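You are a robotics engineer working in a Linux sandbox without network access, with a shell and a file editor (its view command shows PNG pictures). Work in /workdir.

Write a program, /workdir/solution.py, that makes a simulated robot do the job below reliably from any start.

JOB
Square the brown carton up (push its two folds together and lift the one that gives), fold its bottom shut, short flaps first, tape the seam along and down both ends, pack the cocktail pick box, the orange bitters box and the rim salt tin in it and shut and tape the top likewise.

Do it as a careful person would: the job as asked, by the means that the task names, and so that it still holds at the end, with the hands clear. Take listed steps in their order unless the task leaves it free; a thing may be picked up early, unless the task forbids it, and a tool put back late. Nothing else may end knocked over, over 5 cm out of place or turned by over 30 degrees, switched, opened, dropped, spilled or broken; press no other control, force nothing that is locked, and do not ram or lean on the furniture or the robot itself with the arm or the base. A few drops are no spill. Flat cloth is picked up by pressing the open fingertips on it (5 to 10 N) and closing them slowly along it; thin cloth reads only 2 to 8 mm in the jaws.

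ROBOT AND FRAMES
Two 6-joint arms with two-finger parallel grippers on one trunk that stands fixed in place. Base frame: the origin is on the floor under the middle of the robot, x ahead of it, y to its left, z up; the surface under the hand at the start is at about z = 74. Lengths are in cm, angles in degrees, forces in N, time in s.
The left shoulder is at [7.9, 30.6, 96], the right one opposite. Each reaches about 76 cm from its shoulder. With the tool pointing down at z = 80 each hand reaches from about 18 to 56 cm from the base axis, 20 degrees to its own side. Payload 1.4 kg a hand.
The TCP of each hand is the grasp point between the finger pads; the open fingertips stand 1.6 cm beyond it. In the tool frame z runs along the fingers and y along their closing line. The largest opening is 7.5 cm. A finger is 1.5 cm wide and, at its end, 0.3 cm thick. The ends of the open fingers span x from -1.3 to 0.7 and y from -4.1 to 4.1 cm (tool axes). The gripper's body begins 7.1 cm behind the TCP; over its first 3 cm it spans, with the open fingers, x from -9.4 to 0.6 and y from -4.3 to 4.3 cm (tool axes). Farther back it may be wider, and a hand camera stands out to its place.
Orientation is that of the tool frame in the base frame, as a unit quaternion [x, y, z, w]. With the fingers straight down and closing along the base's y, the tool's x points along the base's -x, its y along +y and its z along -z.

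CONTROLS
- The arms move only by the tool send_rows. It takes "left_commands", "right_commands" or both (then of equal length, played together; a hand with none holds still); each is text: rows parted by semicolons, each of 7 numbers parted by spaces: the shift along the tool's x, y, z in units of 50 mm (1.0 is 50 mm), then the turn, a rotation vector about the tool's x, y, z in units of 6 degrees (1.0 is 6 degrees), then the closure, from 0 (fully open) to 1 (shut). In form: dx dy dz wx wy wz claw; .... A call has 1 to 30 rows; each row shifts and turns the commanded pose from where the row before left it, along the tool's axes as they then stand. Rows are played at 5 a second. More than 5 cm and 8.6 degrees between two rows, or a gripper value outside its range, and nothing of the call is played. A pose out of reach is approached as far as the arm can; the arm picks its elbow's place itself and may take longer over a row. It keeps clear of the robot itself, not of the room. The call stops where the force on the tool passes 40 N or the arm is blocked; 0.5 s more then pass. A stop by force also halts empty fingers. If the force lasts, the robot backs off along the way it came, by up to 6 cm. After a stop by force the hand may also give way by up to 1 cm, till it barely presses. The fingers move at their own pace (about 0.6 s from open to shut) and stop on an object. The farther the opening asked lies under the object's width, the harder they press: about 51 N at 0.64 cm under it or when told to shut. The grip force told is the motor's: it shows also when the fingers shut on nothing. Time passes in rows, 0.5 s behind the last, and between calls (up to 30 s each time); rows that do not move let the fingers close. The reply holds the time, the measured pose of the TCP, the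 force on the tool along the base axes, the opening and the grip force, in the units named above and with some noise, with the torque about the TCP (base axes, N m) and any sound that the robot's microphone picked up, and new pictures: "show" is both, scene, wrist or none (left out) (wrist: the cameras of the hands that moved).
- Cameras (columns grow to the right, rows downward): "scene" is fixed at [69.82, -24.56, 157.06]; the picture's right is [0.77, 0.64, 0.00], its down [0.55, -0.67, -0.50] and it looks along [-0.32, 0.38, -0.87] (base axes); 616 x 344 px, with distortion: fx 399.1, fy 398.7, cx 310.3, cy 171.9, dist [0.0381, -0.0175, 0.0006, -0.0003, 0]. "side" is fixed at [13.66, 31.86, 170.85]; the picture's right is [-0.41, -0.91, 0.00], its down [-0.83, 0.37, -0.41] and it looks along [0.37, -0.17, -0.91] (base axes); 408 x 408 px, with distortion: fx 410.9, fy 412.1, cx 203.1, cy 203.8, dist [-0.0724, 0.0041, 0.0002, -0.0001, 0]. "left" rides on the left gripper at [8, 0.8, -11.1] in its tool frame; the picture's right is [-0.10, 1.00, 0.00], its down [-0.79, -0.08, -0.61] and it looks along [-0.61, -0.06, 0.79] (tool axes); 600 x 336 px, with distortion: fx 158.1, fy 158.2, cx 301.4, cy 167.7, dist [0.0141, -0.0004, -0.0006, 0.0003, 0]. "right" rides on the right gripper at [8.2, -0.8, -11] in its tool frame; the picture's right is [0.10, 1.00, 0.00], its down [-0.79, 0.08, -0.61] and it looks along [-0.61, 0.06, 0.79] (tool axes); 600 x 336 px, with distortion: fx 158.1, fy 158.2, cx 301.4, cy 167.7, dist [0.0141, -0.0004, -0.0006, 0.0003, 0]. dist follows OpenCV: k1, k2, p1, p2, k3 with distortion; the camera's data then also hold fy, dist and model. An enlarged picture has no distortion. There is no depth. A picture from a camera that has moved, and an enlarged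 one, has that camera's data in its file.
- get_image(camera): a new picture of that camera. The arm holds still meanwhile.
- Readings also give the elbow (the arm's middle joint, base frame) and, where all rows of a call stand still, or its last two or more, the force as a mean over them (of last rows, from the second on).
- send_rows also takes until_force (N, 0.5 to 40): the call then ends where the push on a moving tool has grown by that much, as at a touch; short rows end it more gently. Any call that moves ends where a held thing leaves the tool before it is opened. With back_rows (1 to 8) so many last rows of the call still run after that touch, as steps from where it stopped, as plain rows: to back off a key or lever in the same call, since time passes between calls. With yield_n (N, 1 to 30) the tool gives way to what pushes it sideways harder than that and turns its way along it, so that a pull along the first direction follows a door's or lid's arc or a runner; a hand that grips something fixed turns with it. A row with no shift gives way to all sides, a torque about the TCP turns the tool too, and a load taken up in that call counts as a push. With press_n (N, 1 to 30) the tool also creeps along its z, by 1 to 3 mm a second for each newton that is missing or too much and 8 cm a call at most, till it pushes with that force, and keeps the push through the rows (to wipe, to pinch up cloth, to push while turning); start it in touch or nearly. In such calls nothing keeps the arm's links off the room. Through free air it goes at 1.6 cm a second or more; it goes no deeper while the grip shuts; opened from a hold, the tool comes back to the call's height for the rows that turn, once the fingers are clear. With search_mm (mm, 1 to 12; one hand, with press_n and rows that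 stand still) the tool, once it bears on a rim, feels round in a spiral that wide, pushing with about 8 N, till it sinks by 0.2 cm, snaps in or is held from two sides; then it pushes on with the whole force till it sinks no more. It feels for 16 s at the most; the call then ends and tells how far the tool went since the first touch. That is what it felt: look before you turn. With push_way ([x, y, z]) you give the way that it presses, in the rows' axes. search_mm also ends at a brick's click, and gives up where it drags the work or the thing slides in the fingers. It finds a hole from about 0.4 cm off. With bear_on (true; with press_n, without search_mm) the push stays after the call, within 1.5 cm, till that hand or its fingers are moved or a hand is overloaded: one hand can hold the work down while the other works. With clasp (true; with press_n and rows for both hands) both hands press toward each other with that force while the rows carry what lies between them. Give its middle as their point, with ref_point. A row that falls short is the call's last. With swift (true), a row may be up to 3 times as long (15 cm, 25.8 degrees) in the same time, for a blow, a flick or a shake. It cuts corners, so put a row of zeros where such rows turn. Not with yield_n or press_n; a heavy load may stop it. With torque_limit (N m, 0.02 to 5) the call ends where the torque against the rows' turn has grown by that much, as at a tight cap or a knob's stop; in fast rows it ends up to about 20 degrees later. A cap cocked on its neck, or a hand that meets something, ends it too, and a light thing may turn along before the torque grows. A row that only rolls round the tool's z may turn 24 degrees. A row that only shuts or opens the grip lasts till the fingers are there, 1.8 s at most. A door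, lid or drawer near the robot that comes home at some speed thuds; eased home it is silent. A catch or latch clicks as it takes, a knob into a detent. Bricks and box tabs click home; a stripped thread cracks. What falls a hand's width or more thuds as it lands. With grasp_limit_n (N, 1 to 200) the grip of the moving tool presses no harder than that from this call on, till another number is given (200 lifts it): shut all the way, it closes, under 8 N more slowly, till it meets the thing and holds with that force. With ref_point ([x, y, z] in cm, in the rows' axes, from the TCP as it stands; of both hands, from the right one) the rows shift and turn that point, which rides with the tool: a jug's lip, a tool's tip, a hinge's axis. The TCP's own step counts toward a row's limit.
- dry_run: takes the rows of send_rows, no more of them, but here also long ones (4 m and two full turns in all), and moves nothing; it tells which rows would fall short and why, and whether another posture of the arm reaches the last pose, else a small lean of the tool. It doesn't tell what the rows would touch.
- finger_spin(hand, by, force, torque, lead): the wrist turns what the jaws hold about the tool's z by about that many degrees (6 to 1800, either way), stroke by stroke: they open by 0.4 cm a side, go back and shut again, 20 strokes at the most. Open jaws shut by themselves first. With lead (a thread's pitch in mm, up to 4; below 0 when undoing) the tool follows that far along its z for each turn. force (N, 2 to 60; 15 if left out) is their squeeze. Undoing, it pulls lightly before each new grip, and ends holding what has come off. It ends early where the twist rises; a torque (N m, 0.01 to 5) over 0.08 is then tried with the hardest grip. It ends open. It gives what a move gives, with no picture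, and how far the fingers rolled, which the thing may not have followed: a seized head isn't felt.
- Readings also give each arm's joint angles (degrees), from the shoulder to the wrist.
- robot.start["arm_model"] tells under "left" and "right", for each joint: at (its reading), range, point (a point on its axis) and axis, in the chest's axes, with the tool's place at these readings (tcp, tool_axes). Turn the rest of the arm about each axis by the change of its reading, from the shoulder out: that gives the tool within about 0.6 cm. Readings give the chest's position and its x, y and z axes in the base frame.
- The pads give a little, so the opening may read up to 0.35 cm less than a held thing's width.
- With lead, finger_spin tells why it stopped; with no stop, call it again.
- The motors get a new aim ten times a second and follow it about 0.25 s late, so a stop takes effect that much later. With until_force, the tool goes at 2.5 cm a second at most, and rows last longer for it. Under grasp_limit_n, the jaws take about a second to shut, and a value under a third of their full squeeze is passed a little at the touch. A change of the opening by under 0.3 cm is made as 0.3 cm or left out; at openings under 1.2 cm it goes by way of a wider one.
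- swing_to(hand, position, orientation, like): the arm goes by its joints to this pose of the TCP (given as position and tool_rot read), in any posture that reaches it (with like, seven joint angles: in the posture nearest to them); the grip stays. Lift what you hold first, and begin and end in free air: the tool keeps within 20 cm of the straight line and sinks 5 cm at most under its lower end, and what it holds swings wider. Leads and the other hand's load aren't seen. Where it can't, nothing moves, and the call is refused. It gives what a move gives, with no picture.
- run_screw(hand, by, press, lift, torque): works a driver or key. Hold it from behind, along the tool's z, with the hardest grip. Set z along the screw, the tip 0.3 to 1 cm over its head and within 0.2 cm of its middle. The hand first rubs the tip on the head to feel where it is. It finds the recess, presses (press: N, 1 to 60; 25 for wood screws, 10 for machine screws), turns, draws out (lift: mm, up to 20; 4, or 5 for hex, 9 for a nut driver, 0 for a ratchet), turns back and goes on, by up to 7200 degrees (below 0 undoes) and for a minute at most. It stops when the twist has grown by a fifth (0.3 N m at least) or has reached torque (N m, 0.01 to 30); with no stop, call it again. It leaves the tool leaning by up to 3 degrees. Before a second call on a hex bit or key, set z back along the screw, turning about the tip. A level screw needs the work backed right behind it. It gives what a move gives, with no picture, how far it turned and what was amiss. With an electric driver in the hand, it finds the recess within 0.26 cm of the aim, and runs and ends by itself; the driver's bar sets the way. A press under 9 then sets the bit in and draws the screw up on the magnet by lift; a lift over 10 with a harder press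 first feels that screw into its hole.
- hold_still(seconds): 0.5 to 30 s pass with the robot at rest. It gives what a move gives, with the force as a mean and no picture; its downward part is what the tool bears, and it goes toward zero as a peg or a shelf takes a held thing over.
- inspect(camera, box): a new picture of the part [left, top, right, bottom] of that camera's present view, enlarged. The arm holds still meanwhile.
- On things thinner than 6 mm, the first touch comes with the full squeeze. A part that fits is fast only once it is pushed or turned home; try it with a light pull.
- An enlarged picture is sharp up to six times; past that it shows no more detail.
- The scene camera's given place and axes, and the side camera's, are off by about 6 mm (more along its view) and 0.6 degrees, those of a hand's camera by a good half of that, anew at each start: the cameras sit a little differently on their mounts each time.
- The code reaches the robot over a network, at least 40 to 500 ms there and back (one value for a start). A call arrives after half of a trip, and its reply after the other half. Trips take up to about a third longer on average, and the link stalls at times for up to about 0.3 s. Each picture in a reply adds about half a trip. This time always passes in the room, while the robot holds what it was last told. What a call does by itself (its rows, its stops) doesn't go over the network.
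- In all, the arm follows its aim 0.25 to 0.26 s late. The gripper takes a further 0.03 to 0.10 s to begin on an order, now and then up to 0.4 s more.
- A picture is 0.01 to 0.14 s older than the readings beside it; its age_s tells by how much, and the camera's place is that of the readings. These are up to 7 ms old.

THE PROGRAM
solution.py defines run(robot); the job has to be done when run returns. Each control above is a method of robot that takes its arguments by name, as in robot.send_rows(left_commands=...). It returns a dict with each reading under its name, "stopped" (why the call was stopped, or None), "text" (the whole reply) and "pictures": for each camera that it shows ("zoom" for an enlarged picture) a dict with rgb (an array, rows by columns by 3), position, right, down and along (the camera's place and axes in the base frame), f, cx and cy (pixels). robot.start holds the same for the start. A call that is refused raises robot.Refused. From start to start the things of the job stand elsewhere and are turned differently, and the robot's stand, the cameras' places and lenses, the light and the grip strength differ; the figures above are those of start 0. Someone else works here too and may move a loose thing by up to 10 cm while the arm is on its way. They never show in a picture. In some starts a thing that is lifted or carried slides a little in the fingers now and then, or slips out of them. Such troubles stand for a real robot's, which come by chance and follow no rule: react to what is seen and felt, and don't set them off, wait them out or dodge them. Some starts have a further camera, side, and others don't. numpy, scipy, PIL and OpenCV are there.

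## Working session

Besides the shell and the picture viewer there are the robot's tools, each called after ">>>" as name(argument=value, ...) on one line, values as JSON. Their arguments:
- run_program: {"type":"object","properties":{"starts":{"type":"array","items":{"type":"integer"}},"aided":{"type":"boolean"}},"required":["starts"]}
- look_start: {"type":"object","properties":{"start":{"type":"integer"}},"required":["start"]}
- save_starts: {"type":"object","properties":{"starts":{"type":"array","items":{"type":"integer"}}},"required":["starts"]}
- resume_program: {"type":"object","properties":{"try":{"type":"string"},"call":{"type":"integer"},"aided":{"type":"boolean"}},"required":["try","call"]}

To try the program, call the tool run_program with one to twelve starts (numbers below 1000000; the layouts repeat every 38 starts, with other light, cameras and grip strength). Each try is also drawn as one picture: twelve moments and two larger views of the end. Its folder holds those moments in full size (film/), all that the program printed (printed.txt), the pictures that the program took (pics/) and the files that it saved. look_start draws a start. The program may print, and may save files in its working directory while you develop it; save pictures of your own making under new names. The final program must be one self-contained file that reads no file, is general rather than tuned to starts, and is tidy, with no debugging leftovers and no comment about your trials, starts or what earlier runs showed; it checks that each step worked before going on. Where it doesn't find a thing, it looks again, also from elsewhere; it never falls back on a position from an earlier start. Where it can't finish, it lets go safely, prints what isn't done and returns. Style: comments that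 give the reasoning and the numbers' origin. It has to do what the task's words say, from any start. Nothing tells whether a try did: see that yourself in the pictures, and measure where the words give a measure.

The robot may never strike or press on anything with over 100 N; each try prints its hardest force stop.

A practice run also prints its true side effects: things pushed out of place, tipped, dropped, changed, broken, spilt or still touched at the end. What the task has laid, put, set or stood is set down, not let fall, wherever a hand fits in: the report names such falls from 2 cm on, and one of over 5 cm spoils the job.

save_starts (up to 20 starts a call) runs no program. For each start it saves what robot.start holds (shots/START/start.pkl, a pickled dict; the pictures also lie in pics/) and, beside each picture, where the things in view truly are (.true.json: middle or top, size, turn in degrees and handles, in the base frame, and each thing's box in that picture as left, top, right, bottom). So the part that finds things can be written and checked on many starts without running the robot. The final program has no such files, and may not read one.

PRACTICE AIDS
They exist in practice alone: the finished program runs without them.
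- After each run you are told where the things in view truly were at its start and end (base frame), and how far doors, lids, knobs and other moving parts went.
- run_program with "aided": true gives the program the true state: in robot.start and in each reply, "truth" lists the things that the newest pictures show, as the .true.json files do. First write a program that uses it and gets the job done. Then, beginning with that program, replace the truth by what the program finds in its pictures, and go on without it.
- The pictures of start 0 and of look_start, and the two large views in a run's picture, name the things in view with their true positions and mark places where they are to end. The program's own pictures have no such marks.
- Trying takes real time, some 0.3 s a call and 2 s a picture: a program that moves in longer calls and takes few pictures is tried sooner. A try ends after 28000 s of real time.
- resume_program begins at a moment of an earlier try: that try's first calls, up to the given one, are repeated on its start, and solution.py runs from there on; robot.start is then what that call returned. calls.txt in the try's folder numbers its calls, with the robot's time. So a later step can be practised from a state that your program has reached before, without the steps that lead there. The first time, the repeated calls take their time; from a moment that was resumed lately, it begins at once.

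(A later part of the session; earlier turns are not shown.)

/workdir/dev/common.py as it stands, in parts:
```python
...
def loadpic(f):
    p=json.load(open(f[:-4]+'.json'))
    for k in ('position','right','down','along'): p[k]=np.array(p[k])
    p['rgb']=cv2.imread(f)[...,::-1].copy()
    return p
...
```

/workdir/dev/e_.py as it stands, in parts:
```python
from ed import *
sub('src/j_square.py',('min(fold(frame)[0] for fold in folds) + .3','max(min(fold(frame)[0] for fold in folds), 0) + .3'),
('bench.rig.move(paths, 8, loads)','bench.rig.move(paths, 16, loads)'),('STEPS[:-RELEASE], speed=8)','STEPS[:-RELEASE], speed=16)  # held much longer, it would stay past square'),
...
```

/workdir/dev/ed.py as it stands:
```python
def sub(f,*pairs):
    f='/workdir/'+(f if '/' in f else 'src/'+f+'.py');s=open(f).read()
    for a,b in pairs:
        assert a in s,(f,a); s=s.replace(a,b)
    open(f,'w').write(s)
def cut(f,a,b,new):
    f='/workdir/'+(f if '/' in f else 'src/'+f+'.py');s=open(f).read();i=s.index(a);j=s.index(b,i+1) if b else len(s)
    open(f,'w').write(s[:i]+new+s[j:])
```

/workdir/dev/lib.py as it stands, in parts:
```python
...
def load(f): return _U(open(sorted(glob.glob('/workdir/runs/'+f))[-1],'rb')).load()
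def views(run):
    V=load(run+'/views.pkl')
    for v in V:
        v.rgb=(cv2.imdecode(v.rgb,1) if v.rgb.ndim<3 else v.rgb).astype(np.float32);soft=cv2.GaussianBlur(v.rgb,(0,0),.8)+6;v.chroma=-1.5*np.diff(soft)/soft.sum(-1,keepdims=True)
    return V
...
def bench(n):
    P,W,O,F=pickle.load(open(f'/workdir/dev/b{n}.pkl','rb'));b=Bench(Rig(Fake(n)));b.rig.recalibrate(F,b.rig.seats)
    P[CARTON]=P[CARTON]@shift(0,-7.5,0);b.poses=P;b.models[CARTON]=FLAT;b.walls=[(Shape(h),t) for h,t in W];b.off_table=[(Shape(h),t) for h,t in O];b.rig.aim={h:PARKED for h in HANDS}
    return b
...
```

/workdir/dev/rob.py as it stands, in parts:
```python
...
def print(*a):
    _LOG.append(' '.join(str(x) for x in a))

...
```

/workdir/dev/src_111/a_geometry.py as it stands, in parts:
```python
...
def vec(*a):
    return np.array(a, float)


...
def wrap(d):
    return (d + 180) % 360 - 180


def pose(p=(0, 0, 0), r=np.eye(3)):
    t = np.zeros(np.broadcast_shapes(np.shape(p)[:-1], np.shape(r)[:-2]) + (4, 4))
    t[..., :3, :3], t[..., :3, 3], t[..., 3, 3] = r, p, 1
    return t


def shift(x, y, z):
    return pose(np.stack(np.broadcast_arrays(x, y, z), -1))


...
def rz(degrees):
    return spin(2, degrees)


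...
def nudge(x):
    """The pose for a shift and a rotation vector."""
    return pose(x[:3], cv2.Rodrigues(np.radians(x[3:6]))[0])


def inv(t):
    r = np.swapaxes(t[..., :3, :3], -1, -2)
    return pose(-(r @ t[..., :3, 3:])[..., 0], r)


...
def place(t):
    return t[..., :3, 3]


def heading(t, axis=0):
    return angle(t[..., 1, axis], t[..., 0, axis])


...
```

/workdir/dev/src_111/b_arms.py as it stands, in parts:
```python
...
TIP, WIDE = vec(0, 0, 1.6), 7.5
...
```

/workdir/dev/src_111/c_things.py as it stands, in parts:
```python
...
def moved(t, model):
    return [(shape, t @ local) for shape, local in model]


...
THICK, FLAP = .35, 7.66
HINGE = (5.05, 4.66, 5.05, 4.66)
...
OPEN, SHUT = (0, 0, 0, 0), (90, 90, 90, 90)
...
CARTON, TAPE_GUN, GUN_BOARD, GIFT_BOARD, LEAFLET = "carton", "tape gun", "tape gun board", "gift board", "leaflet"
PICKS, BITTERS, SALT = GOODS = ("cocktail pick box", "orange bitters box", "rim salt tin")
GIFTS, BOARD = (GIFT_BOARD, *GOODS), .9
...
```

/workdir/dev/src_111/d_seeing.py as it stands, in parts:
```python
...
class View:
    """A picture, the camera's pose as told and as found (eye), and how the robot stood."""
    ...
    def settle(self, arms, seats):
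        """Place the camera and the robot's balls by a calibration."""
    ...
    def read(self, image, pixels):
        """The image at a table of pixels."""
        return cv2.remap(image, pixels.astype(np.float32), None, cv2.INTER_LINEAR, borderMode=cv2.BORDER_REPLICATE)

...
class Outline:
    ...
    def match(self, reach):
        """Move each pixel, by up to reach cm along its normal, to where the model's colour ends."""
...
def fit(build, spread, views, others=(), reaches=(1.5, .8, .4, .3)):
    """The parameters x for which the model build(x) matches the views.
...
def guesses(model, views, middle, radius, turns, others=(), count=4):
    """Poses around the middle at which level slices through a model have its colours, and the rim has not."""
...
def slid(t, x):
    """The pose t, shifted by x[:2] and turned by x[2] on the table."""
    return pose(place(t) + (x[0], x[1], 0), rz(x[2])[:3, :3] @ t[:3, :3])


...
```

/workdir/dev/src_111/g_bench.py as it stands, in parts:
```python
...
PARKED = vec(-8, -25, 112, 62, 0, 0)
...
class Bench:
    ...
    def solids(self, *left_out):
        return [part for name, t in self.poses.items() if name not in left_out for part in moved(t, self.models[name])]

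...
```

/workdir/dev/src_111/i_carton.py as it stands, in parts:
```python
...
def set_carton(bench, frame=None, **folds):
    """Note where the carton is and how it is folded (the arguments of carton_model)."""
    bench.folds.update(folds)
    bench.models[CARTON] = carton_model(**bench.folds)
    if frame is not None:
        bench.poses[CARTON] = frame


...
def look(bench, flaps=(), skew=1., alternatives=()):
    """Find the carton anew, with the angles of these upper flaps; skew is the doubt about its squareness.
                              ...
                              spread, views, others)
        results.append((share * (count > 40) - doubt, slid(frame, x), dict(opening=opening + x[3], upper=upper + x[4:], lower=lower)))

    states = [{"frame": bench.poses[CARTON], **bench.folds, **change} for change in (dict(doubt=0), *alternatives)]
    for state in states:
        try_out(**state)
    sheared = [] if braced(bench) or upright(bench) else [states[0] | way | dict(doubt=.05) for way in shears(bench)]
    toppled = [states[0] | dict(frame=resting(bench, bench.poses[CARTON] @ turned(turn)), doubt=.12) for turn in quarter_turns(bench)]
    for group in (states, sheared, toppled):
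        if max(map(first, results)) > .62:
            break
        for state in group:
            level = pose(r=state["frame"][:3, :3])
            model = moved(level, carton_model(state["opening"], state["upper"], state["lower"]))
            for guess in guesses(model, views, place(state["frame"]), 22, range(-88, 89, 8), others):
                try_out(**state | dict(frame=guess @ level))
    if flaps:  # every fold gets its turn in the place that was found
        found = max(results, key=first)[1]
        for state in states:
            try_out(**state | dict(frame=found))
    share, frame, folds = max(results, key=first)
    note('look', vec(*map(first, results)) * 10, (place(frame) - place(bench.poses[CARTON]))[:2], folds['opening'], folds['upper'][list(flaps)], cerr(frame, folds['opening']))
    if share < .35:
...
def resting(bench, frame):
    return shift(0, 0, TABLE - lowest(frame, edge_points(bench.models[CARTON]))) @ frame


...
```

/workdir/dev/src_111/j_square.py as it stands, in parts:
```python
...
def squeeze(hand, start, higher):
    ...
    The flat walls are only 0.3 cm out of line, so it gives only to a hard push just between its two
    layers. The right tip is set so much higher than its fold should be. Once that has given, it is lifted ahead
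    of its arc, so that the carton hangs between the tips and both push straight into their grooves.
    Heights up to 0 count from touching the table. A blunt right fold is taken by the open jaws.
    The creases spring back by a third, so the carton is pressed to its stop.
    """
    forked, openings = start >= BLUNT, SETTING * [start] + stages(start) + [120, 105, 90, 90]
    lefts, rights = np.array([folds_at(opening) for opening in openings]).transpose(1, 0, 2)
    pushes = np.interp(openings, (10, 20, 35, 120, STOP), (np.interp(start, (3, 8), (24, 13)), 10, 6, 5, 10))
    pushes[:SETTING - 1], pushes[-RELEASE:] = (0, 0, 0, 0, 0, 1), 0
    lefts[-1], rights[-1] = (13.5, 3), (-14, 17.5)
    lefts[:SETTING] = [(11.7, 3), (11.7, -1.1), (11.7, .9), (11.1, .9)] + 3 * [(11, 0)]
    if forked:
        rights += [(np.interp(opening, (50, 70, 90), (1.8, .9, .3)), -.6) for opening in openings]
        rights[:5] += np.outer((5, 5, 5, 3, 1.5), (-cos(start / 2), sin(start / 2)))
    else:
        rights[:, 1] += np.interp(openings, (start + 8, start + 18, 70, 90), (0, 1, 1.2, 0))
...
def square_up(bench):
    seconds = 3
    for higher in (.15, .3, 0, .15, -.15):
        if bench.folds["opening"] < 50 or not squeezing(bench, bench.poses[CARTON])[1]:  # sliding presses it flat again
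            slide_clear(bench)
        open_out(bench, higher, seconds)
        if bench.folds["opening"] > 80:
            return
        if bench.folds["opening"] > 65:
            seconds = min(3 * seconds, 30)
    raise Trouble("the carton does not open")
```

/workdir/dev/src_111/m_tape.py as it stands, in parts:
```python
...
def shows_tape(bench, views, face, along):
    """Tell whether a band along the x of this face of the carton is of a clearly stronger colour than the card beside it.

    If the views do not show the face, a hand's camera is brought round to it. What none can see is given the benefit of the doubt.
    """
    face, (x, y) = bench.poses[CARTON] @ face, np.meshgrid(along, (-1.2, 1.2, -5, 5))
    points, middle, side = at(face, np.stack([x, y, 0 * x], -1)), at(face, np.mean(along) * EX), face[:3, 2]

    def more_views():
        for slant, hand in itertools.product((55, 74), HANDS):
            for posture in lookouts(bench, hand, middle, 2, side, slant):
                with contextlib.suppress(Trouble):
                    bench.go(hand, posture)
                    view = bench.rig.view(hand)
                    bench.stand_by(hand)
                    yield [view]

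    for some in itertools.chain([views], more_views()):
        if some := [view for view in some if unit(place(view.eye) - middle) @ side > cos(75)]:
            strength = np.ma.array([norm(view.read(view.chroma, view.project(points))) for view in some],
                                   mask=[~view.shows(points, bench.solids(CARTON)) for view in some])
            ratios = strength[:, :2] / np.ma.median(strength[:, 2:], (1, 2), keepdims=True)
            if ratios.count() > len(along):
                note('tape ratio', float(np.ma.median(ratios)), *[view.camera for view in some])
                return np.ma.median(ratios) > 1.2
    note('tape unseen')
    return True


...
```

View /workdir/view/p.png

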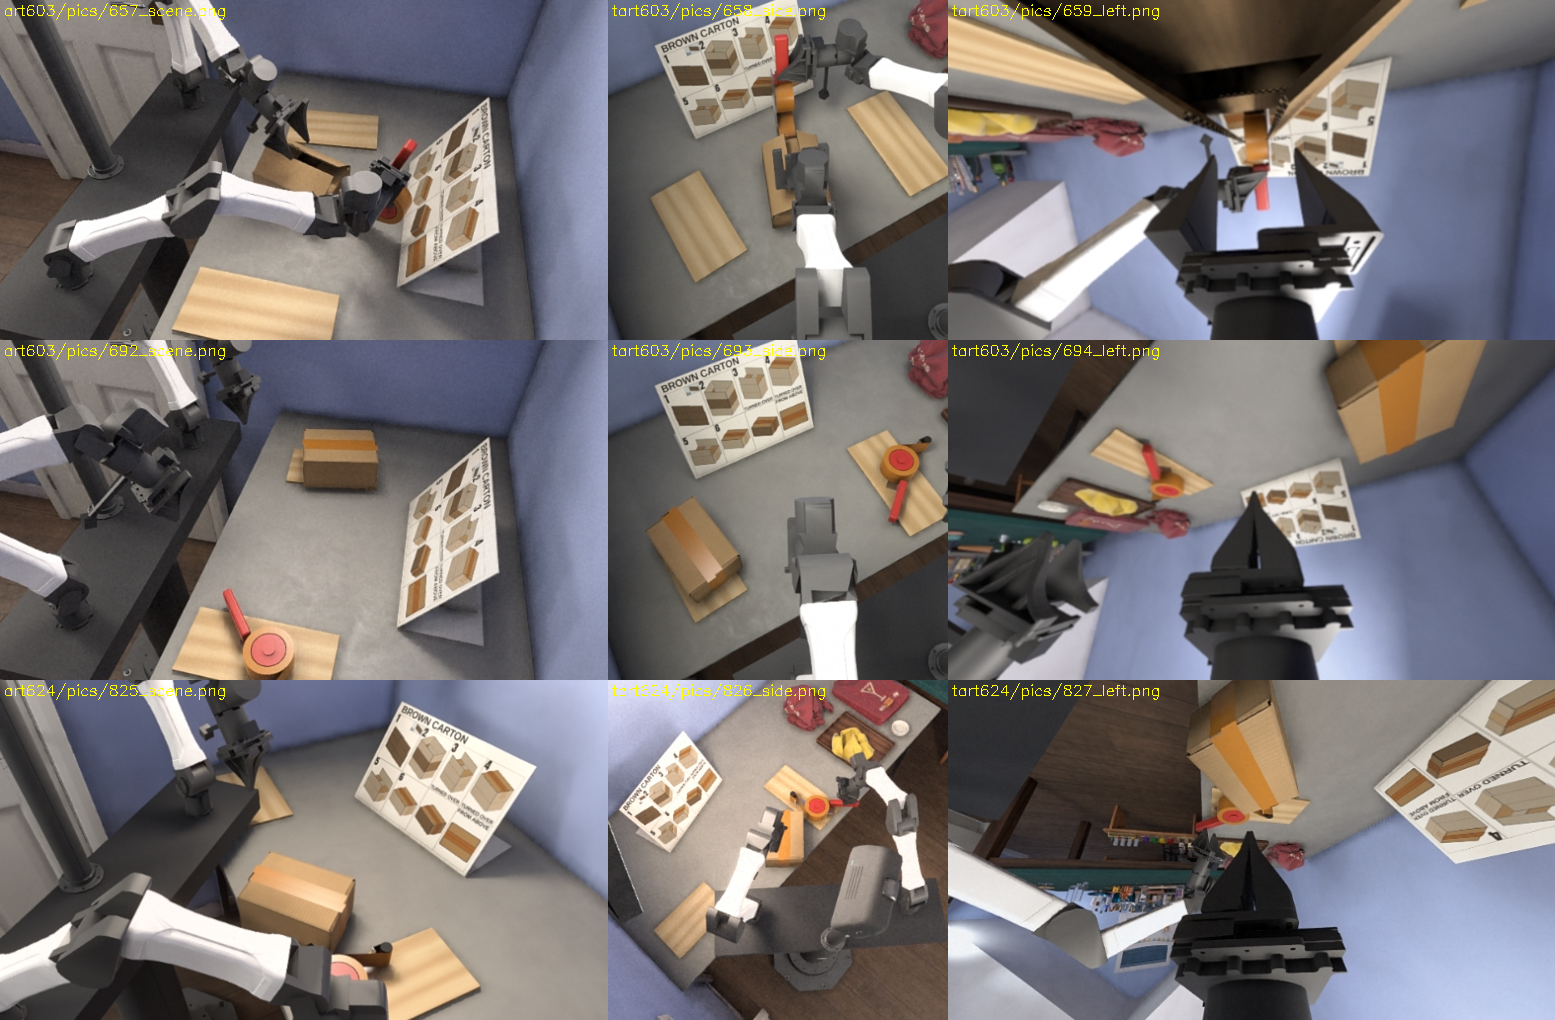

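```bash
cd /workdir/dev; cp ../solution.py solution_111.py; ls ../runs/111_start603; cat > ../solution.py <<'E'
def run(robot):
    r = robot.start
    print(r["text"][-900:])
    for cam in ("scene", "side", "right"):
        r = robot.get_image(camera=cam)
    for t in (r.get("truth") or [])[:3]:
        print(t)
E
grep -h -B3 -A1 "heard.*snap" ../runs/108_start4{58,61,73}/log.txt | cut -c1-90 | tail -24; for d in ../runs/10[0-9]_start*; do [ -f $d/log.txt ] && echo -n "$(grep -cE '^[0-9]+ (True|False) ' $d/log.txt)/$(grep -A1 -E '^[0-9]+ (True|False) ' $d/log.txt | grep -c snap) "; done; sed -n '/def move/,/def mend/p' ../src/f_rig.py
```

```text
calls.txt
film
film.png
pics
printed.txt
solution.py
--
658 edge 0 [-0.2 -0.1 -0.7]
659    heard rip
659 True [-0.3  0.7  0.1] |C 48.2 9.7 79.2 y -34.0 t 90 W 88 b 90 - - - t 90 90 90 90
660    heard rip, snap, rip, snap, rip, snap, rip, snap
676 look [8.9 7.3] [ 0.1 -0.1] 92.61 [] err [-0.  -0.1  0. ] 0.1 |C 48.2 9.7 79.2 y -34.0 
--
324 edge 2 [-0.1 -1.5  0.2]
325    heard rip
325 True [0.1 0.3 0.1] |C 29.1 -13.6 86.6 y -65.0 t 90 W 87 b 93 93 90 90 t 0 - 4 -2
326    heard rip, snap
343 look [ 0.  -0.5  4.3  1.5  1.9  2.3  1.2  0.8  0.4  1.   1.5  0.1 -0.2  1.   1.9  2.4 
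--
624 tape it 0.69 ['left', 'right']
632 look [7.7] [0.  0.1] 92.32 [] err [-0.4  0.2  0. ] 0.5 |C 42.6 -7.6 79.2 y -67.0 t 90 
633 hub 7.20
635    heard rip, snap, rip, rip
636    heard rip
--
651 edge 2 [-0.3 -1.5  0.1]
652    heard rip
652 True [-0.2  0.2  0.2] |C 42.6 -7.7 79.2 y -67.0 t 90 W 87 b - - - - t 90 90 90 90
653    heard rip, snap, rip, snap
670 look [8.3 7.4] [-0.  -0.1] 92.20 [] err [-0.5  0.2  0. ] 0.5 |C 42.6 -7.8 79.2 y -67.0
0/0 0/0 0/0 0/0 0/0 0/0 0/0 0/0 0/0 2/2 2/1 2/2 1/0 0/0 1/1 2/2 2/2 3/3 2/1 2/2 2/2 1/1     def move(self, paths, speed=8., loads=None, widths=None, rest=1, **options):
        """Take the hands through their postures in step, at up to speed cm/s, then rest for some rows.

        loads gives a hand's (point on the tool, force) pairs, and widths its opening; forces and
        openings may differ from posture to posture. The soft joints are led by what they will give.
        """
        orders = {}
        for hand, q in paths.items():
            arm, q = self.arms[hand], np.array(q)
            torques = arm.torques(q, [(6, *load) for load in (loads or {}).get(hand, []) + self.borne[hand]])
            motors = np.clip(q - arm.misreading(q) + torques * (SOFTNESS + arm.flex), LOW + 1, HIGH - 1)
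            order = np.column_stack([motors, np.zeros(len(q)) + (widths or {}).get(hand, self.width[hand])])
            orders[hand] = np.vstack([order] + rest * [order[-1]])
        self.drive(orders, speed, options)
        self.aim.update({hand: np.array(q[-1]) for hand, q in paths.items()})

    def drive(self, orders, speed, options):
        """Play tables of the motors' angles and the jaws' opening."""
        orders = paced({hand: np.vstack([[*self.command[hand], self.width[hand]], order]) for hand, order in orders.items()}, speed)
        for hand, order in orders.items():
            self.command[hand], self.width[hand] = order[-1, :6], order[-1, 6]
        for done in range(0, max(map(len, orders.values())) - 1, 30):
            text = {hand + "_commands": ";".join(" ".join(f"{v:.6f}" for v in row) for row in rows_of(hand, order[done:done + 31]))
                    for hand, order in orders.items()}
            if reason := self.send(**text, **options):
                self.take_up(orders)
                if "left the tool" in reason and not any(self.borne[hand] for hand in orders if f"{hand} hand" in reason):
                    # Card that merely slides between the fingers counts as lost, too.
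                    done += int(re.search(r"\d+|$", reason)[0] or 1)
                    self.drive({hand: order[done:] for hand, order in orders.items()}, speed, options)
                    return
                self.doubtful.update(orders)
                raise Blocked(reason)

    def send(self, **arguments):
        """Returns why the call was cut short, if it was."""
        try:
            self.reply = self.robot.send_rows(**arguments)
        except self.robot.Refused as refusal:
            return str(refusal)
        self.heard += str(self.reply.get("heard", ""))
        return " ".join(str(value) for key, value in self.reply.items() if value and (key == "stopped" or "out of reach" in key))


def rows_of(hand, order):
    tools = Arm(hand).tool(order[:, :6])
    steps = inv(tools[:-1]) @ tools[1:]
    return np.column_stack([place(steps) / 5, rotvec(steps) / 6, np.clip(1 - order[1:, 6] / WIDE, 0, 1)])


def paced(orders, speed):
    """The orders, cut into rows of a fifth of a second at that speed, none longer than the robot allows (5 cm, 8.6 degrees)."""
    effort = 0
    for hand, order in orders.items():
        # A degree at the shoulder moves the hand by about 0.6 cm, one at the wrist by about 0.3 cm.
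        swing = norm(np.diff(order, axis=0) * (.6, .6, .45, .35, .35, .3, 0))
        effort = np.maximum(effort, np.maximum(swing, 5 * norm(rows_of(hand, order)[:, :3])))
    counts = np.ceil(effort * 5 / speed + 1e-6)
    times = np.concatenate([[0]] + [k + np.arange(1, n + 1) / n for k, n in enumerate(counts)])
    while True:
        cut = {hand: np.column_stack([np.interp(times, range(len(order)), column) for column in order.T]) for hand, order in orders.items()}
        rows = np.array([rows_of(*item) for item in cut.items()])
        long = np.flatnonzero(((norm(rows[..., :3]) > .98) | (norm(rows[..., 3:6]) > 1.4)).any(0))
        if not len(long):
            return cut
        times = np.insert(times, long + 1, (times[long] + times[long + 1]) / 2)
```

>>> resume_program(try="111_start603", call=649)

```text
start 603: the program ran to its end; ended at 1383 s after 3 calls; force stops 0; side effects: tape gun is still touched; picture: runs/112_start603/film.png
truly, at the start (base frame, cm): brown carton middle [39.8, 17.3, 74.2], turned -90.0 degrees; cocktail pick box middle [46.8, 40.8, 76.0], turned 95.0 degrees; brown carton inside top [35.3, 17.3, 81.8], turned -90.0 degrees; orange bitters box middle [37.8, 40.0, 76.9], turned 95.0 degrees; rim salt tin middle [56.1, 41.6, 76.8], turned 95.0 degrees; brown carton back bottom flap middle [30.9, 2.3, 75.1], turned to 0.0 degrees (shut 90.0, open 0.0); brown carton right bottom flap middle [31.3, -0.7, 74.4], turned to -0.0 degrees (shut 90.0, open 0.0); brown carton back wall middle [39.8, 2.3, 75.1], turned to 178.0 degrees (shut 90.0, open 0.0); brown carton right wall middle [39.8, -0.7, 74.4], turned to 2.0 degrees (shut 90.0, open 0.0); brown carton front bottom flap middle [30.9, 17.3, 74.2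], turned to 0.0 degrees (shut 90.0, open 0.0); brown carton left bottom flap middle [31.3, 20.3, 74.8], turned to 0.0 degrees (shut 90.0, open 0.0); brown carton back top flap middle [48.7, 2.3, 75.1], turned to 0.0 degrees (shut 90.0, open 0.0); brown carton left wall middle [39.8, 20.3, 74.8], turned to 2.0 degrees (shut 90.0, open 0.0); brown carton right top flap middle [48.3, -0.7, 74.4], turned to -0.0 degrees (shut 90.0, open 0.0); brown carton front top flap middle [48.7, 17.3, 74.2], turned to 0.0 degrees (shut 90.0, open 0.0); brown carton left top flap middle [48.3, 20.3, 74.8], turned to 0.0 degrees (shut 90.0, open 0.0)
truly, at the end (base frame, cm): brown carton middle [50.8, 31.9, 80.1], turned -169.0 degrees; cocktail pick box middle [53.1, 37.0, 76.7], turned -170.0 degrees; brown carton inside top [49.4, 39.5, 75.7], turned -169.0 degrees; orange bitters box middle [46.6, 41.6, 77.6], turned 12.0 degrees; rim salt tin middle [43.4, 34.1, 77.5], turned -138.0 degrees; red tape gun middle [27.9, 17.2, 94.0], turned -20.0 degrees; brown carton right wall middle [38.5, 37.5, 80.1], turned to 87.5 degrees (shut 90.0, open 0.0); brown carton right top flap middle [42.3, 38.3, 84.8], turned to 90.0 degrees (shut 90.0, open 0.0); brown carton front top flap middle [50.1, 35.7, 85.2], turned to 90.3 degrees (shut 90.0, open 0.0); brown carton back top flap middle [48.0, 43.2, 85.2], turned to 90.3 degrees (shut 90.0, open 0.0); brown carton back wall middle [47.3, 46.9, 80.1], turned to 92.5 degrees (shut 90.0, open 0.0); brown carton front bottom flap middle [50.1, 35.7, 75.1], turned to 90.0 degrees (shut 90.0, open 0.0); gift board middle [47.3, 40.8, 74.4], turned 95.0 degrees; brown carton left top flap middle [55.8, 40.5, 84.8], turned to 90.0 degrees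 (shut 90.0, open 0.0); brown carton back bottom flap middle [48.0, 43.2, 75.1], turned to 90.0 degrees (shut 90.0, open 0.0); brown carton left bottom flap middle [55.8, 40.5, 75.4], turned to 89.7 degrees (shut 90.0, open 0.0)
truly, parts that move: brown carton back bottom flap turns from 90 (shut) to 0 (open) degrees: 0 at the start, 0 to 90.4 on the way, 90 at the end; brown carton right bottom flap turns from 90 (shut) to 0 (open) degrees: -0 at the start, -0 to 156 on the way, 89.7 at the end; brown carton back wall turns from 90 (shut) to 0 (open) degrees: 178 at the start, 45 to 178 on the way, 92.5 at the end; brown carton right wall turns from 90 (shut) to 0 (open) degrees: 2 at the start, 2 to 135 on the way, 87.5 at the end; brown carton front bottom flap turns from 90 (shut) to 0 (open) degrees: 0 at the start, 0 to 90.4 on the way, 90 at the end; brown carton left bottom flap turns from 90 (shut) to 0 (open) degrees: 0 at the start, 0 to 152.3 on the way, 89.7 at the end; brown carton back top flap turns from 90 (shut) to 0 (open) degrees: 0 at the start, 0 to 90.6 on the way, 90.3 at the end; brown carton left wall turns from 90 (shut) to 0 (open) degrees: 2 at the start, 2 to 135 on the way, 87.4 at the end
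time: 1382.4
left_position: [19.29, 58.19, 99.93]
left_tool_rot: [-0.524, 0.834, 0.094, 0.146]
left_ft_force: [0.4, 1.9, 0.2]
left_mean force: [0.1, 0.82, -0.11]
left_wrist_torque: [0.0, -0.05, 0.04]
left_width: 0.0
left_gripper_force: 14.6
left_joint angles: [-64.7, -0.3, 0.0, 100.4, 59.8, 90.1, -0.4]
left_elbow: [6.81, 31.71, 122.41]
right_position: [23.92, 18.91, 98.86]
right_tool_rot: [-0.501, 0.467, 0.286, 0.671]
right_ft_force: [0.5, 1.5, -5.8]
right_mean force: [0.5, 1.11, -5.34]
right_wrist_torque: [0.13, 0.17, 0.06]
right_width: 2.18
right_gripper_force: 53.2
right_joint angles: [72.7, 21.3, 0.0, 132.2, -67.0, 92.6, -24.1]
right_elbow: [9.39, -18.9, 120.61]
left joints allow a turn about the tool's z of: [120.0, -120.0]
chest position: [0.02, -0.0, 96.01]
chest axes: [[1.0, 0.0, 0.0], [0.0, 1.0, 0.0], [0.0, 0.0, 1.0]]
```

```bash
cd /workdir/dev; cp solution_111.py ../solution.py; python3 - <<'E'
import cv2,glob,numpy as np
F=sorted(glob.glob('../runs/112_start603/pics/*.png'),key=lambda f:int(f.split('/')[-1].split('_')[0]))[-3:];G=sorted(glob.glob('../runs/112_start603/film/*'));print(F,G[-5:])
def r(f,h=330):
    im=cv2.imread(f);return cv2.resize(im,(im.shape[1]*h//im.shape[0],h))
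cv2.imwrite('../view/p.png',np.hstack([r(f) for f in F]))
E
for d in ../runs/09[0-9]_start* ../runs/1[01][0-9]_start*; do [ -f $d/log.txt ] && awk -v d=${d##*/} '/^[0-9]+ (True|False) /{l=$0; getline; if ($0 !~ /snap$/) {print d, substr(l,1,30), "=>", substr($0,1,70); getline; print "      ", substr($0,1,70)} else n++} END{if(n) print "ok",n > "/dev/stderr"}' $d/log.txt; done 2>/tmp/ok.txt; awk '{s+=$2} END{print s" with snap"}' /tmp/ok.txt
```

```text
['../runs/112_start603/pics/709_scene.png', '../runs/112_start603/pics/710_side.png', '../runs/112_start603/pics/711_right.png'] ['../runs/112_start603/film/07_719s.png', '../runs/112_start603/film/08_888s.png', '../runs/112_start603/film/09_1039s.png', '../runs/112_start603/film/10_1303s.png', '../runs/112_start603/film/11_1383s.png']
108_start459 325 True [0.1 0.5 0.2] |C 35.0 => 326    heard rip
       327    heard snap
108_start465 526 True [0.  0.4 0.2] |C 34.2 => 527    heard rip
       528    heard snap
108_start484 349 True [0.  0.5 0.3] |C 50.9 => 350    heard rip
       351    heard snap
42 with snap
```

View /workdir/view/p.png

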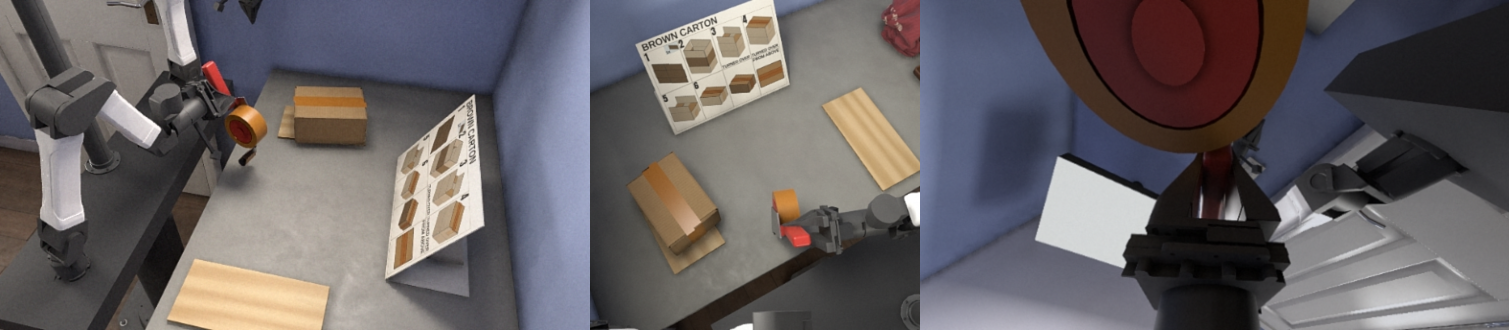

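```bash
cd /workdir/dev; cat > e_tmp.py <<'E'
from ed import *
sub('i_carton',
('''    for group in (states, sheared, toppled):
        if max(map(first, results)) > .62:
            break
''','''    astray = [state | dict(frame=shift(0, 0, base) @ resting(bench, state["frame"]), doubt=.05) for state in states for base in (0, BOARD)]
    # A right fit matches 0.7 to 0.9 of the edges, a wrong one seldom 0.35. Only a lost carton is sought all over the table.
    for group, radius, enough in ((states, 22, .62), (sheared, 22, .62), (toppled, 22, .62), (astray, 55, .35)):
        if max(map(first, results)) > enough:
            break
'''),
('place(state["frame"]), 22, range(-88','place(state["frame"]), radius, range(-88'))
E
python3 e_tmp.py; cat > t116.py <<'E'
from lib import *
import lib
lib.cerr=lambda *a:''
for run in sys.argv[1:]:
    b=load(run+'/end.pkl');V=load(run+'/views.pkl');i=max(k for k,v in enumerate(V) if v.camera=='scene');V=V[i:i+4]
    for v in V:
        v.rgb=cv2.imdecode(v.rgb,1).astype(np.float32);soft=cv2.GaussianBlur(v.rgb,(0,0),.8)+6;v.chroma=-1.5*np.diff(soft)/soft.sum(-1,keepdims=True)
    lib.pictures=lambda b:V;true=b.poses[CARTON];b.poses[CARTON]=slid(true,(-5,-35,50));t0=time.time()
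    lib.note=lambda *a:print(np.round(a[1].max(),1),len(a[1]))
    try: look(b,alternatives=[dict(upper=(54,90,54,90))]);print(run,place(b.poses[CARTON])-place(true),wrap(2*(heading(b.poses[CARTON])-heading(true)))/2,b.folds['upper'],round(time.time()-t0))
    except Trouble as e: print(run,e)
E
python3 t116.py 108_start458 108_start484 & python3 t116.py 108_start461 108_start493; wait; python3 - <<'E'
import glob,re
for f in sorted(glob.glob('/workdir/src/*.py')):
    L=open(f).read().split('\n')
    for i,l in enumerate(L):
        if re.match(r'[A-Z_, ]+ = .*\d',l) and '#' not in l and not L[i-1].startswith('# '): print(f[13:14],l[:120])
E
```

```text
a EX, EY, EZ = np.eye(3)
a TABLE = 74.0
b MOUNT = {LEFT: vec(6, 30, 96), RIGHT: vec(6, -30, 96)}
b LOW = vec(-148, -88, 25, -88, -88, -118)
b HIGH = vec(148, 118, 175, 88, 88, 118)
b LINKS = [(shift(0, 0, 0), 2, 1), (shift(2, 0, 0), 1, 1), (shift(0, 0, 26.4), 1, 1),
b TOOL = shift(4.4, 0, 16.63)
b TIP, WIDE = vec(0, 0, 1.6), 7.5
b WEIGHTS = [(1, (0, 0, 13), 12.7), (2, (-6, 0, 12), 9.8), (3, (-3, 0, 5), 7.8), (5, (0, 0, 6), 8.8)]
b PALM = ([(x, y, -8.4, 1.9) for x in (-7.8, -4.4, -1) for y in (-2.9, 0, 2.9)]
b FINGER = np.array([(0, .15, 1.2, .45), (-.3, .3, .2, .6), (-.3, .5, -1.2, .85), (-1.7, .5, -1, .8),
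b PARTS = ARM_BALLS + [WRIST, PALM, FINGER, FINGER * (1, -1, 1, 1)]
b RADII, HAND = np.concatenate(PARTS)[:, 3], np.concatenate(PARTS[4:])
b NOTHING = np.zeros((0, 4))
c CARD, RED, ORANGE, BLUE, GREEN = (.11, .13), (.48, .02), (.3, .21), (-.07, -.17), (-.18, .09)
c HINGE = (5.05, 4.66, 5.05, 4.66)
c WALLS = [Shape((THICK / 2, w, h), CARD) for w, h in zip((10.5, 7.5) * 2, HINGE)]
c FLAPS = [Shape((THICK / 2, w, FLAP / 2), CARD) for w in (10.25, 7.2) * 2]
c OPEN, SHUT = (0, 0, 0, 0), (90, 90, 90, 90)
c HUB = shift(3.3, .75, 2.45)
c GUN = [(Shape((6, 1.05, 1.4), RED), shift(-9.3, HANDLE_Y, 0)), (Shape((3.7, 3.7, .05), RED, True), HUB),
c GIFTS, BOARD = (GIFT_BOARD, *GOODS), .9
c WIDTHS = {TAPE_GUN: 2.2, PICKS: 4.5, BITTERS: 4, SALT: 5.5}
c TURNS = {TAPE_GUN: range(0, 360, 10), PICKS: range(0, 180, 12), BITTERS: range(0, 180, 12), SALT: [0]}
c SHOULDER = {hand: [(Shape((5.3, 5.3, 9), round_=True), pose(MOUNT[hand] - EZ))] for hand in HANDS}
c TABLE_TOP = [(Shape((150, 150, 10)), shift(0, 0, TABLE - 10))]
c FLAT = moved(LYING, carton_model(2))
j RIGHT_CREASE = vec(0, -10.5, THICK)
j TIP_CORNERS = np.array([(x, y, 0) for x in (-.6, .6) for y in (-.3, .3)])
j SIDE = {LEFT: 1, RIGHT: -1}
j LEADING = {hand: TIP + (.6, -.3 * SIDE[hand], 0) for hand in HANDS}
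l GUN_WEIGHT, GUN_MIDDLE = 3.6, vec(2.5, -.5, 0)
l LIFT = 5.
m SEAM = shift(0, 0, HINGE[0] + THICK / 2) @ rz(90)
n FLOOR = -HINGE[1] + THICK / 2
n RIM = HINGE[0] + FLAPTraceback (most recent call last):
  File "/workdir/dev/t116.py", line 5, in <module>
    b=load(run+'/end.pkl');V=load(run+'/views.pkl');i=max(k for k,v in enumerate(V) if v.camera=='scene');V=V[i:i+4]
                             ~~~~^^^^^^^^^^^^^^^^^^
  File "/workdir/dev/lib.py", line 27, in load
    def load(f): return _U(open(sorted(glob.glob('/workdir/runs/'+f))[-1],'rb')).load()
                                ~~~~~~~~~~~~~~~~~~~~~~~~~~~~~~~~~~~~~^^^^
IndexError: list index out of range
Traceback (most recent call last):
  File "/workdir/dev/t116.py", line 5, in <module>
    b=load(run+'/end.pkl');V=load(run+'/views.pkl');i=max(k for k,v in enumerate(V) if v.camera=='scene');V=V[i:i+4]
                             ~~~~^^^^^^^^^^^^^^^^^^
  File "/workdir/dev/lib.py", line 27, in load
    def load(f): return _U(open(sorted(glob.glob('/workdir/runs/'+f))[-1],'rb')).load()
                                ~~~~~~~~~~~~~~~~~~~~~~~~~~~~~~~~~~~~~^^^^
IndexError: list index out of range
```

```bash
cd /workdir/dev; R=$(ls ../runs/1[01]*/views.pkl | cut -d/ -f3 | tail -4); echo $R; for r in $R; do python3 t116.py $r 2>&1 | tail -2; done; cat > t117.py <<'E'
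from lib import *
import lib,inspect
print(inspect.getsource(loadpic))
E
python3 t117.py; sed -n '/^class View/,/def project/p' ../src/d_seeing.py; sed -n '/def view/,/^$/p' ../src/f_rig.py; grep -n "^TABLE" -B1 ../src/a_geometry.py; sed -n 3,24p ../src/b_arms.py; grep -nE "^(CARD|HINGE|HUB|GIFTS|WIDTHS|TURNS|SHOULDER)" -B2 ../src/c_things.py | cut -c1-150
```

```text
106_start425 107_start425 109_start468 110_start465
7.7 70
106_start425 [ 0.   -0.01  0.  ] -0.08995529956541759 [ 0.  0. -0.  0.] 8
8.1 42
107_start425 [ 0.01 -0.03  0.  ] -0.16913483392096396 [54. 90. 54. 90.] 4
3.5 26
109_start468 [ 17.07 -12.6    0.  ] 79.75419139149002 [90. 90. 90. 90.] 2
7.9 42
110_start465 [ 0.05 -0.1   0.  ] -0.15216191514571165 [-0.    0.    0.01 -0.  ] 4
def loadpic(f):
    p=json.load(open(f[:-4]+'.json'))
    for k in ('position','right','down','along'): p[k]=np.array(p[k])
    p['rgb']=cv2.imread(f)[...,::-1].copy()
    return p

class View:
    """A picture, the camera's pose as told and as found (eye), and how the robot stood."""

    def __init__(self, camera, picture, stance):
        self.camera, self.stance = camera, stance
        self.rgb = np.array(picture["rgb"], np.float32)
        # Where the red is burnt out, it is restored as for brown: as far over green as that is over blue.
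        red, green, blue = self.rgb.transpose(2, 0, 1)
        red += np.clip((red - 240) / 10, 0, 1) * np.maximum(2 * green - blue - red, 0)
        soft = cv2.GaussianBlur(self.rgb, (0, 0), .8) + 6
        self.chroma = -1.5 * np.diff(soft) / soft.sum(-1, keepdims=True)
        axes = np.column_stack([picture[k] for k in ("right", "down", "along")])
        self.eye = self.told = pose(picture["position"], Rotation.from_matrix(axes).as_matrix())
        self.focus = vec(picture["f"], picture.get("fy", picture["f"]))
        self.centre = vec(picture["cx"], picture["cy"]) - .5  # counted from the first pixel's middle
        self.lens = picture.get("dist", [0] * 5)
        self.balls = self.radii = None

    def settle(self, arms, seats):
        """Place the camera and the robot's balls by a calibration."""
        if self.camera in HANDS:
            self.eye = hand_eye(arms[self.camera], self.stance[self.camera][0], self.told)
        else:
            self.eye = self.told @ nudge(seats[self.camera])
        balls = np.concatenate([Body(arms[hand], width).balls(read + arms[hand].misreading(read))
                                for hand, (read, width) in self.stance.items()])
        radii = np.tile(RADII, 2)
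        away = norm(balls - place(self.eye)) > radii + 2.5  # the rest is this very camera's housing
        self.balls, self.radii = balls[away], radii[away] + .3
        return self

    def project(self, points, eye=None):
    def view(self, camera, reply=None):
        picture = (reply or self.robot.get_image(camera=camera))["pictures"][camera]
        stance = {hand: (self.read(hand), self.opening(hand)) for hand in HANDS}
        return View(camera, picture, stance).settle(self.arms, self.seats)

14-EX, EY, EZ = np.eye(3)
15:TABLE = 74.0
# ---------------------------------------------------------------- the arms
# Link lengths and ranges are those of robot.start["arm_model"]. The joints are: azimuth,
# shoulder, elbow, wrist pitch, wrist swing and roll. A posture q holds their true angles.

MOUNT = {LEFT: vec(6, 30, 96), RIGHT: vec(6, -30, 96)}
LOW = vec(-148, -88, 25, -88, -88, -118)
HIGH = vec(148, 118, 175, 88, 88, 118)
LINKS = [(shift(0, 0, 0), 2, 1), (shift(2, 0, 0), 1, 1), (shift(0, 0, 26.4), 1, 1),
         (shift(-6, 0, 24.5), 1, 1), (shift(0, 0, 7.4), 0, -1), (shift(0, 0, 0), 2, 1)]
TOOL = shift(4.4, 0, 16.63)
TIP, WIDE = vec(0, 0, 1.6), 7.5
WEIGHTS = [(1, (0, 0, 13), 12.7), (2, (-6, 0, 12), 9.8), (3, (-3, 0, 5), 7.8), (5, (0, 0, 6), 8.8)]
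SOFTNESS = np.degrees(1 / vec(260, 260, 260, 12, 12, 10))  # degrees that a motor gives per N m

# What the motors' readings leave out, as usual value and spread: the joints' zeros, their
# flex per N m, the arm's seat on the trunk and the camera's on the hand.
FAULTS, FAULT_SPREADS = np.array(
    [(0, 1), (0, 1), (0, 1), (0, 3), (0, 2), (0, 5)]
    + [(.03, .001), (.035, .03), (.02, .03), (.45, .25), (.9, .3), (.5, .001)]
    + [(0, .6), (0, .4), (-.35, .3), (0, .5), (-1.2, .5), (0, .001)]
    + [(0, .3)] * 3 + [(0, .35)] * 3).T

4-# A model is a list of (shape, pose). Colours are chromaticities as View computes them.
5-
6:CARD, RED, ORANGE, BLUE, GREEN = (.11, .13), (.48, .02), (.3, .21), (-.07, -.17), (-.18, .09)
--
74-# numbered counter-clockwise from the one at -x, so that the even ones are the long ones.
75-THICK, FLAP = .35, 7.66
76:HINGE = (5.05, 4.66, 5.05, 4.66)
--
112-# The tape gun as it lies on its side: x toward its nose, y toward the side of its blade.
113-ROLLER, ROLLER_RADIUS, HANDLE_Y = vec(14.05, -5.2, 0), 1.2, -1.7
114:HUB = shift(3.3, .75, 2.45)
--
119-CARTON, TAPE_GUN, GUN_BOARD, GIFT_BOARD, LEAFLET = "carton", "tape gun", "tape gun board", "gift board", "leaflet"
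120-PICKS, BITTERS, SALT = GOODS = ("cocktail pick box", "orange bitters box", "rim salt tin")
121:GIFTS, BOARD = (GIFT_BOARD, *GOODS), .9
--
137-    SALT: np.array([(cos(a), sin(a), 0, 2) for a in range(0, 360, 90)]),
138-}
139:WIDTHS = {TAPE_GUN: 2.2, PICKS: 4.5, BITTERS: 4, SALT: 5.5}
140-RESTS = {TAPE_GUN: 2.9, PICKS: 1.1, BITTERS: 2, SALT: 1.9}  # height of a thing's middle over its base
141-PERIODS = {TAPE_GUN: 360, PICKS: 180, BITTERS: 180, SALT: 20}  # after this turn it is as before
142:TURNS = {TAPE_GUN: range(0, 360, 10), PICKS: range(0, 180, 12), BITTERS: range(0, 180, 12), SALT: [0]}
143-# The beam that carries the arms and the mast on it.
144-TRUNK = [(Shape((12, 43, 3)), shift(4, 0, 82.4)), (Shape((6, 6, 45), round_=True), shift(-4.5, 0, 130))]
145:SHOULDER = {hand: [(Shape((5.3, 5.3, 9), round_=True), pose(MOUNT[hand] - EZ))] for hand in HANDS}
```

```bash
cd /workdir/dev; cat > e_tmp.py <<'E'
from ed import *
sub('i_carton',('(astray, 55, .35)','(astray, 55, .5)'),('a wrong one seldom 0.35.','a wrong one seldom over 0.35.'))
sub('a_geometry',('TABLE = 74.0','TABLE = 74.0  # the height of the table\'s top, as the job gives it'))
sub('b_arms',('HIGH = vec(148, 118, 175, 88, 88, 118)\n','HIGH = vec(148, 118, 175, 88, 88, 118)\n# For each joint: the way from the joint before, its axis and its sense.\n'),
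('TIP, WIDE = vec(0, 0, 1.6), 7.5\n','TIP, WIDE = vec(0, 0, 1.6), 7.5  # the fingertips in the tool\'s frame and the largest opening, from the gripper\'s data\n# The weights under which the arm sags, as (link, point on it, N).\n'))
sub('c_things',('HINGE = (5.05, 4.66, 5.05, 4.66)','HINGE = (5.05, 4.66, 5.05, 4.66)  # the short flaps hinge a card\'s thickness lower, so as to lie under the long ones'),
('HUB = shift(3.3, .75, 2.45)','HUB = shift(3.3, .75, 2.45)  # the middle of the red disc on the roll\'s upper side'),
('(GIFT_BOARD, *GOODS), .9','(GIFT_BOARD, *GOODS), .9  # what moves with the gift board, and a board\'s thickness'),
('BITTERS: 4, SALT: 5.5}','BITTERS: 4, SALT: 5.5}  # between the jaws'),
('BITTERS: range(0, 180, 12), SALT: [0]}','BITTERS: range(0, 180, 12), SALT: [0]}  # tried in a search'))
sub('j_square',('for y in (-.3, .3)])','for y in (-.3, .3)])  # of the two shut fingertips, each 0.3 cm thick'),
('    pushes = np.interp(openings, (10, 20, 35','    # The carton is a toggle: it takes a hard push while it is flat, and little once it is open.\n    pushes = np.interp(openings, (10, 20, 35'),
('for higher in (.15, .3, 0, .15, -.15):','for higher in (.15, .3, 0, .15, -.15):  # steps of half a card\'s thickness'))
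sub('l_handle',('3.6, vec(2.5, -.5, 0)','3.6, vec(2.5, -.5, 0)  # in N, and where it acts: near the roll\'s middle'),
('LIFT = 5.','LIFT = 5.  # enough to clear the goods, which are up to 4 cm high'))
sub('n_pack',('FLOOR = -HINGE[1] + THICK / 2','FLOOR = -HINGE[1] + THICK / 2  # the inner face of the short bottom flaps'),('RIM = HINGE[0] + FLAP','RIM = HINGE[0] + FLAP  # the edges of the open top flaps'))
sub('m_tape',('return np.ma.median(ratios) > 1.2','return np.ma.median(ratios) > 1.2  # bare card gives about 1, tape 1.3 or more'))
E
python3 e_tmp.py; cat > t117.py <<'E'
from lib import *
import lib
lib.cerr=lambda *a:''
b=bench(33)
for g in GOODS: b.packed[g]=b.poses.pop(g)
set_carton(b,shift(45,6,79.23)@rz(60),opening=90,upper=SHUT,lower=SHUT)
st={h:(PARKED,0) for h in HANDS}
V=[View(c,loadpic(f'/workdir/runs/111_start603/pics/{n}_{c}.png'),st).settle(b.rig.arms,{c:np.zeros(6)}) for n,c in((692,'scene'),(693,'side'))]
lib.pictures=lambda b:V;lib.note=lambda *a:print(np.round(a[1].max(),1),len(a[1]))
try: look(b,alternatives=[dict(upper=(54,90,54,90))]);print(place(b.poses[CARTON]),heading(b.poses[CARTON],1),b.folds)
except Trouble as e: print(e)
E
python3 t117.py; python3 t116.py 109_start468; python3 final.py
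```

```text
2.6 42
the carton does not look as it should
8.9 42
109_start468 [ 0.03 -0.01  0.  ] -0.09215968598900304 [90. 90. 90. 90.] 4
unused begin merit -> _, plans = planner(frame)
unused reach_for merit -> _, plans = planner(t)
fixed except Trouble:
fixed except Blocked:
never used run
2703 lines; longer than 140: 0 max 141
```

```bash
cd /workdir/dev; cat >> t117.py <<'E'
T=shift(49.05,39.4,80.1)@rz(-169+90)
for base in (0,.9):
    fr=shift(0,0,base)@b.poses[CARTON];level=pose(r=fr[:3,:3]);model=moved(level,b.models[CARTON])
    print([(place(g)[:2].tolist(),round(heading(g@level,1))) for g in guesses(model,V,place(fr),55,range(-88,89,8),b.solids(CARTON))])
# seat each camera on the flat carton of the first pictures (true pose), as the survey would
F=shift(39.8,17.3,74)@rz(0)@shift(0,-7.5,0)
for v,n in zip(V,('000_scene','000_side')):
    u=View(v.camera,loadpic(f'/workdir/runs/111_start603/pics/{n}.png'),st).settle(b.rig.arms,{v.camera:np.zeros(6)})
    B=bench(33);M=[p for k in (CARTON,*GIFTS,TAPE_GUN,GUN_BOARD) for p in moved(B.poses[k],B.models[k])]
    x,share,cnt=fit(lambda x:moved(pose((45,10,75))@nudge(x)@pose((-45,-10,-75)),M),(1,1,1,.6,.6,.6),[u],[])
    v.eye=inv(pose((45,10,75))@nudge(x)@pose((-45,-10,-75)))@v.eye;print(x,share)
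look(b,alternatives=[dict(upper=(54,90,54,90))]);print(place(b.poses[CARTON]),heading(b.poses[CARTON],1),b.folds)
E
python3 t117.py
```

```text
2.6 42
the carton does not look as it should
[([41.0, 41.0], 102), ([53.0, 43.0], 94), ([57.0, 44.0], 102), ([52.0, -22.0], 94)]
[([44.0, 41.0], -178), ([42.0, 40.0], 110), ([50.0, 41.0], -178), ([42.0, 42.0], 78)]
[ 0.67  0.43  1.4   0.63 -0.44  0.37] 0.8249534450651769
[ 0.27  0.73  0.21 -0.01  0.06  0.29] 0.7204081632653061
7.9 42
[49.01 39.5  80.12] -169.140258752958 {'opening': np.float64(92.33839385411184), 'upper': array([90., 90., 90., 90.]), 'lower': (90, 90, 90, 90)}
```

```bash
cd /workdir/dev; rm -rf src_113; cp -r ../src src_113; cp ../solution.py solution_113.py; grep -cE "note\(|pickle|truth" ../solution.py; python3 -c "import ast;ast.parse(open('/workdir/solution.py').read());print('ok')"
```

```text
0
ok
```

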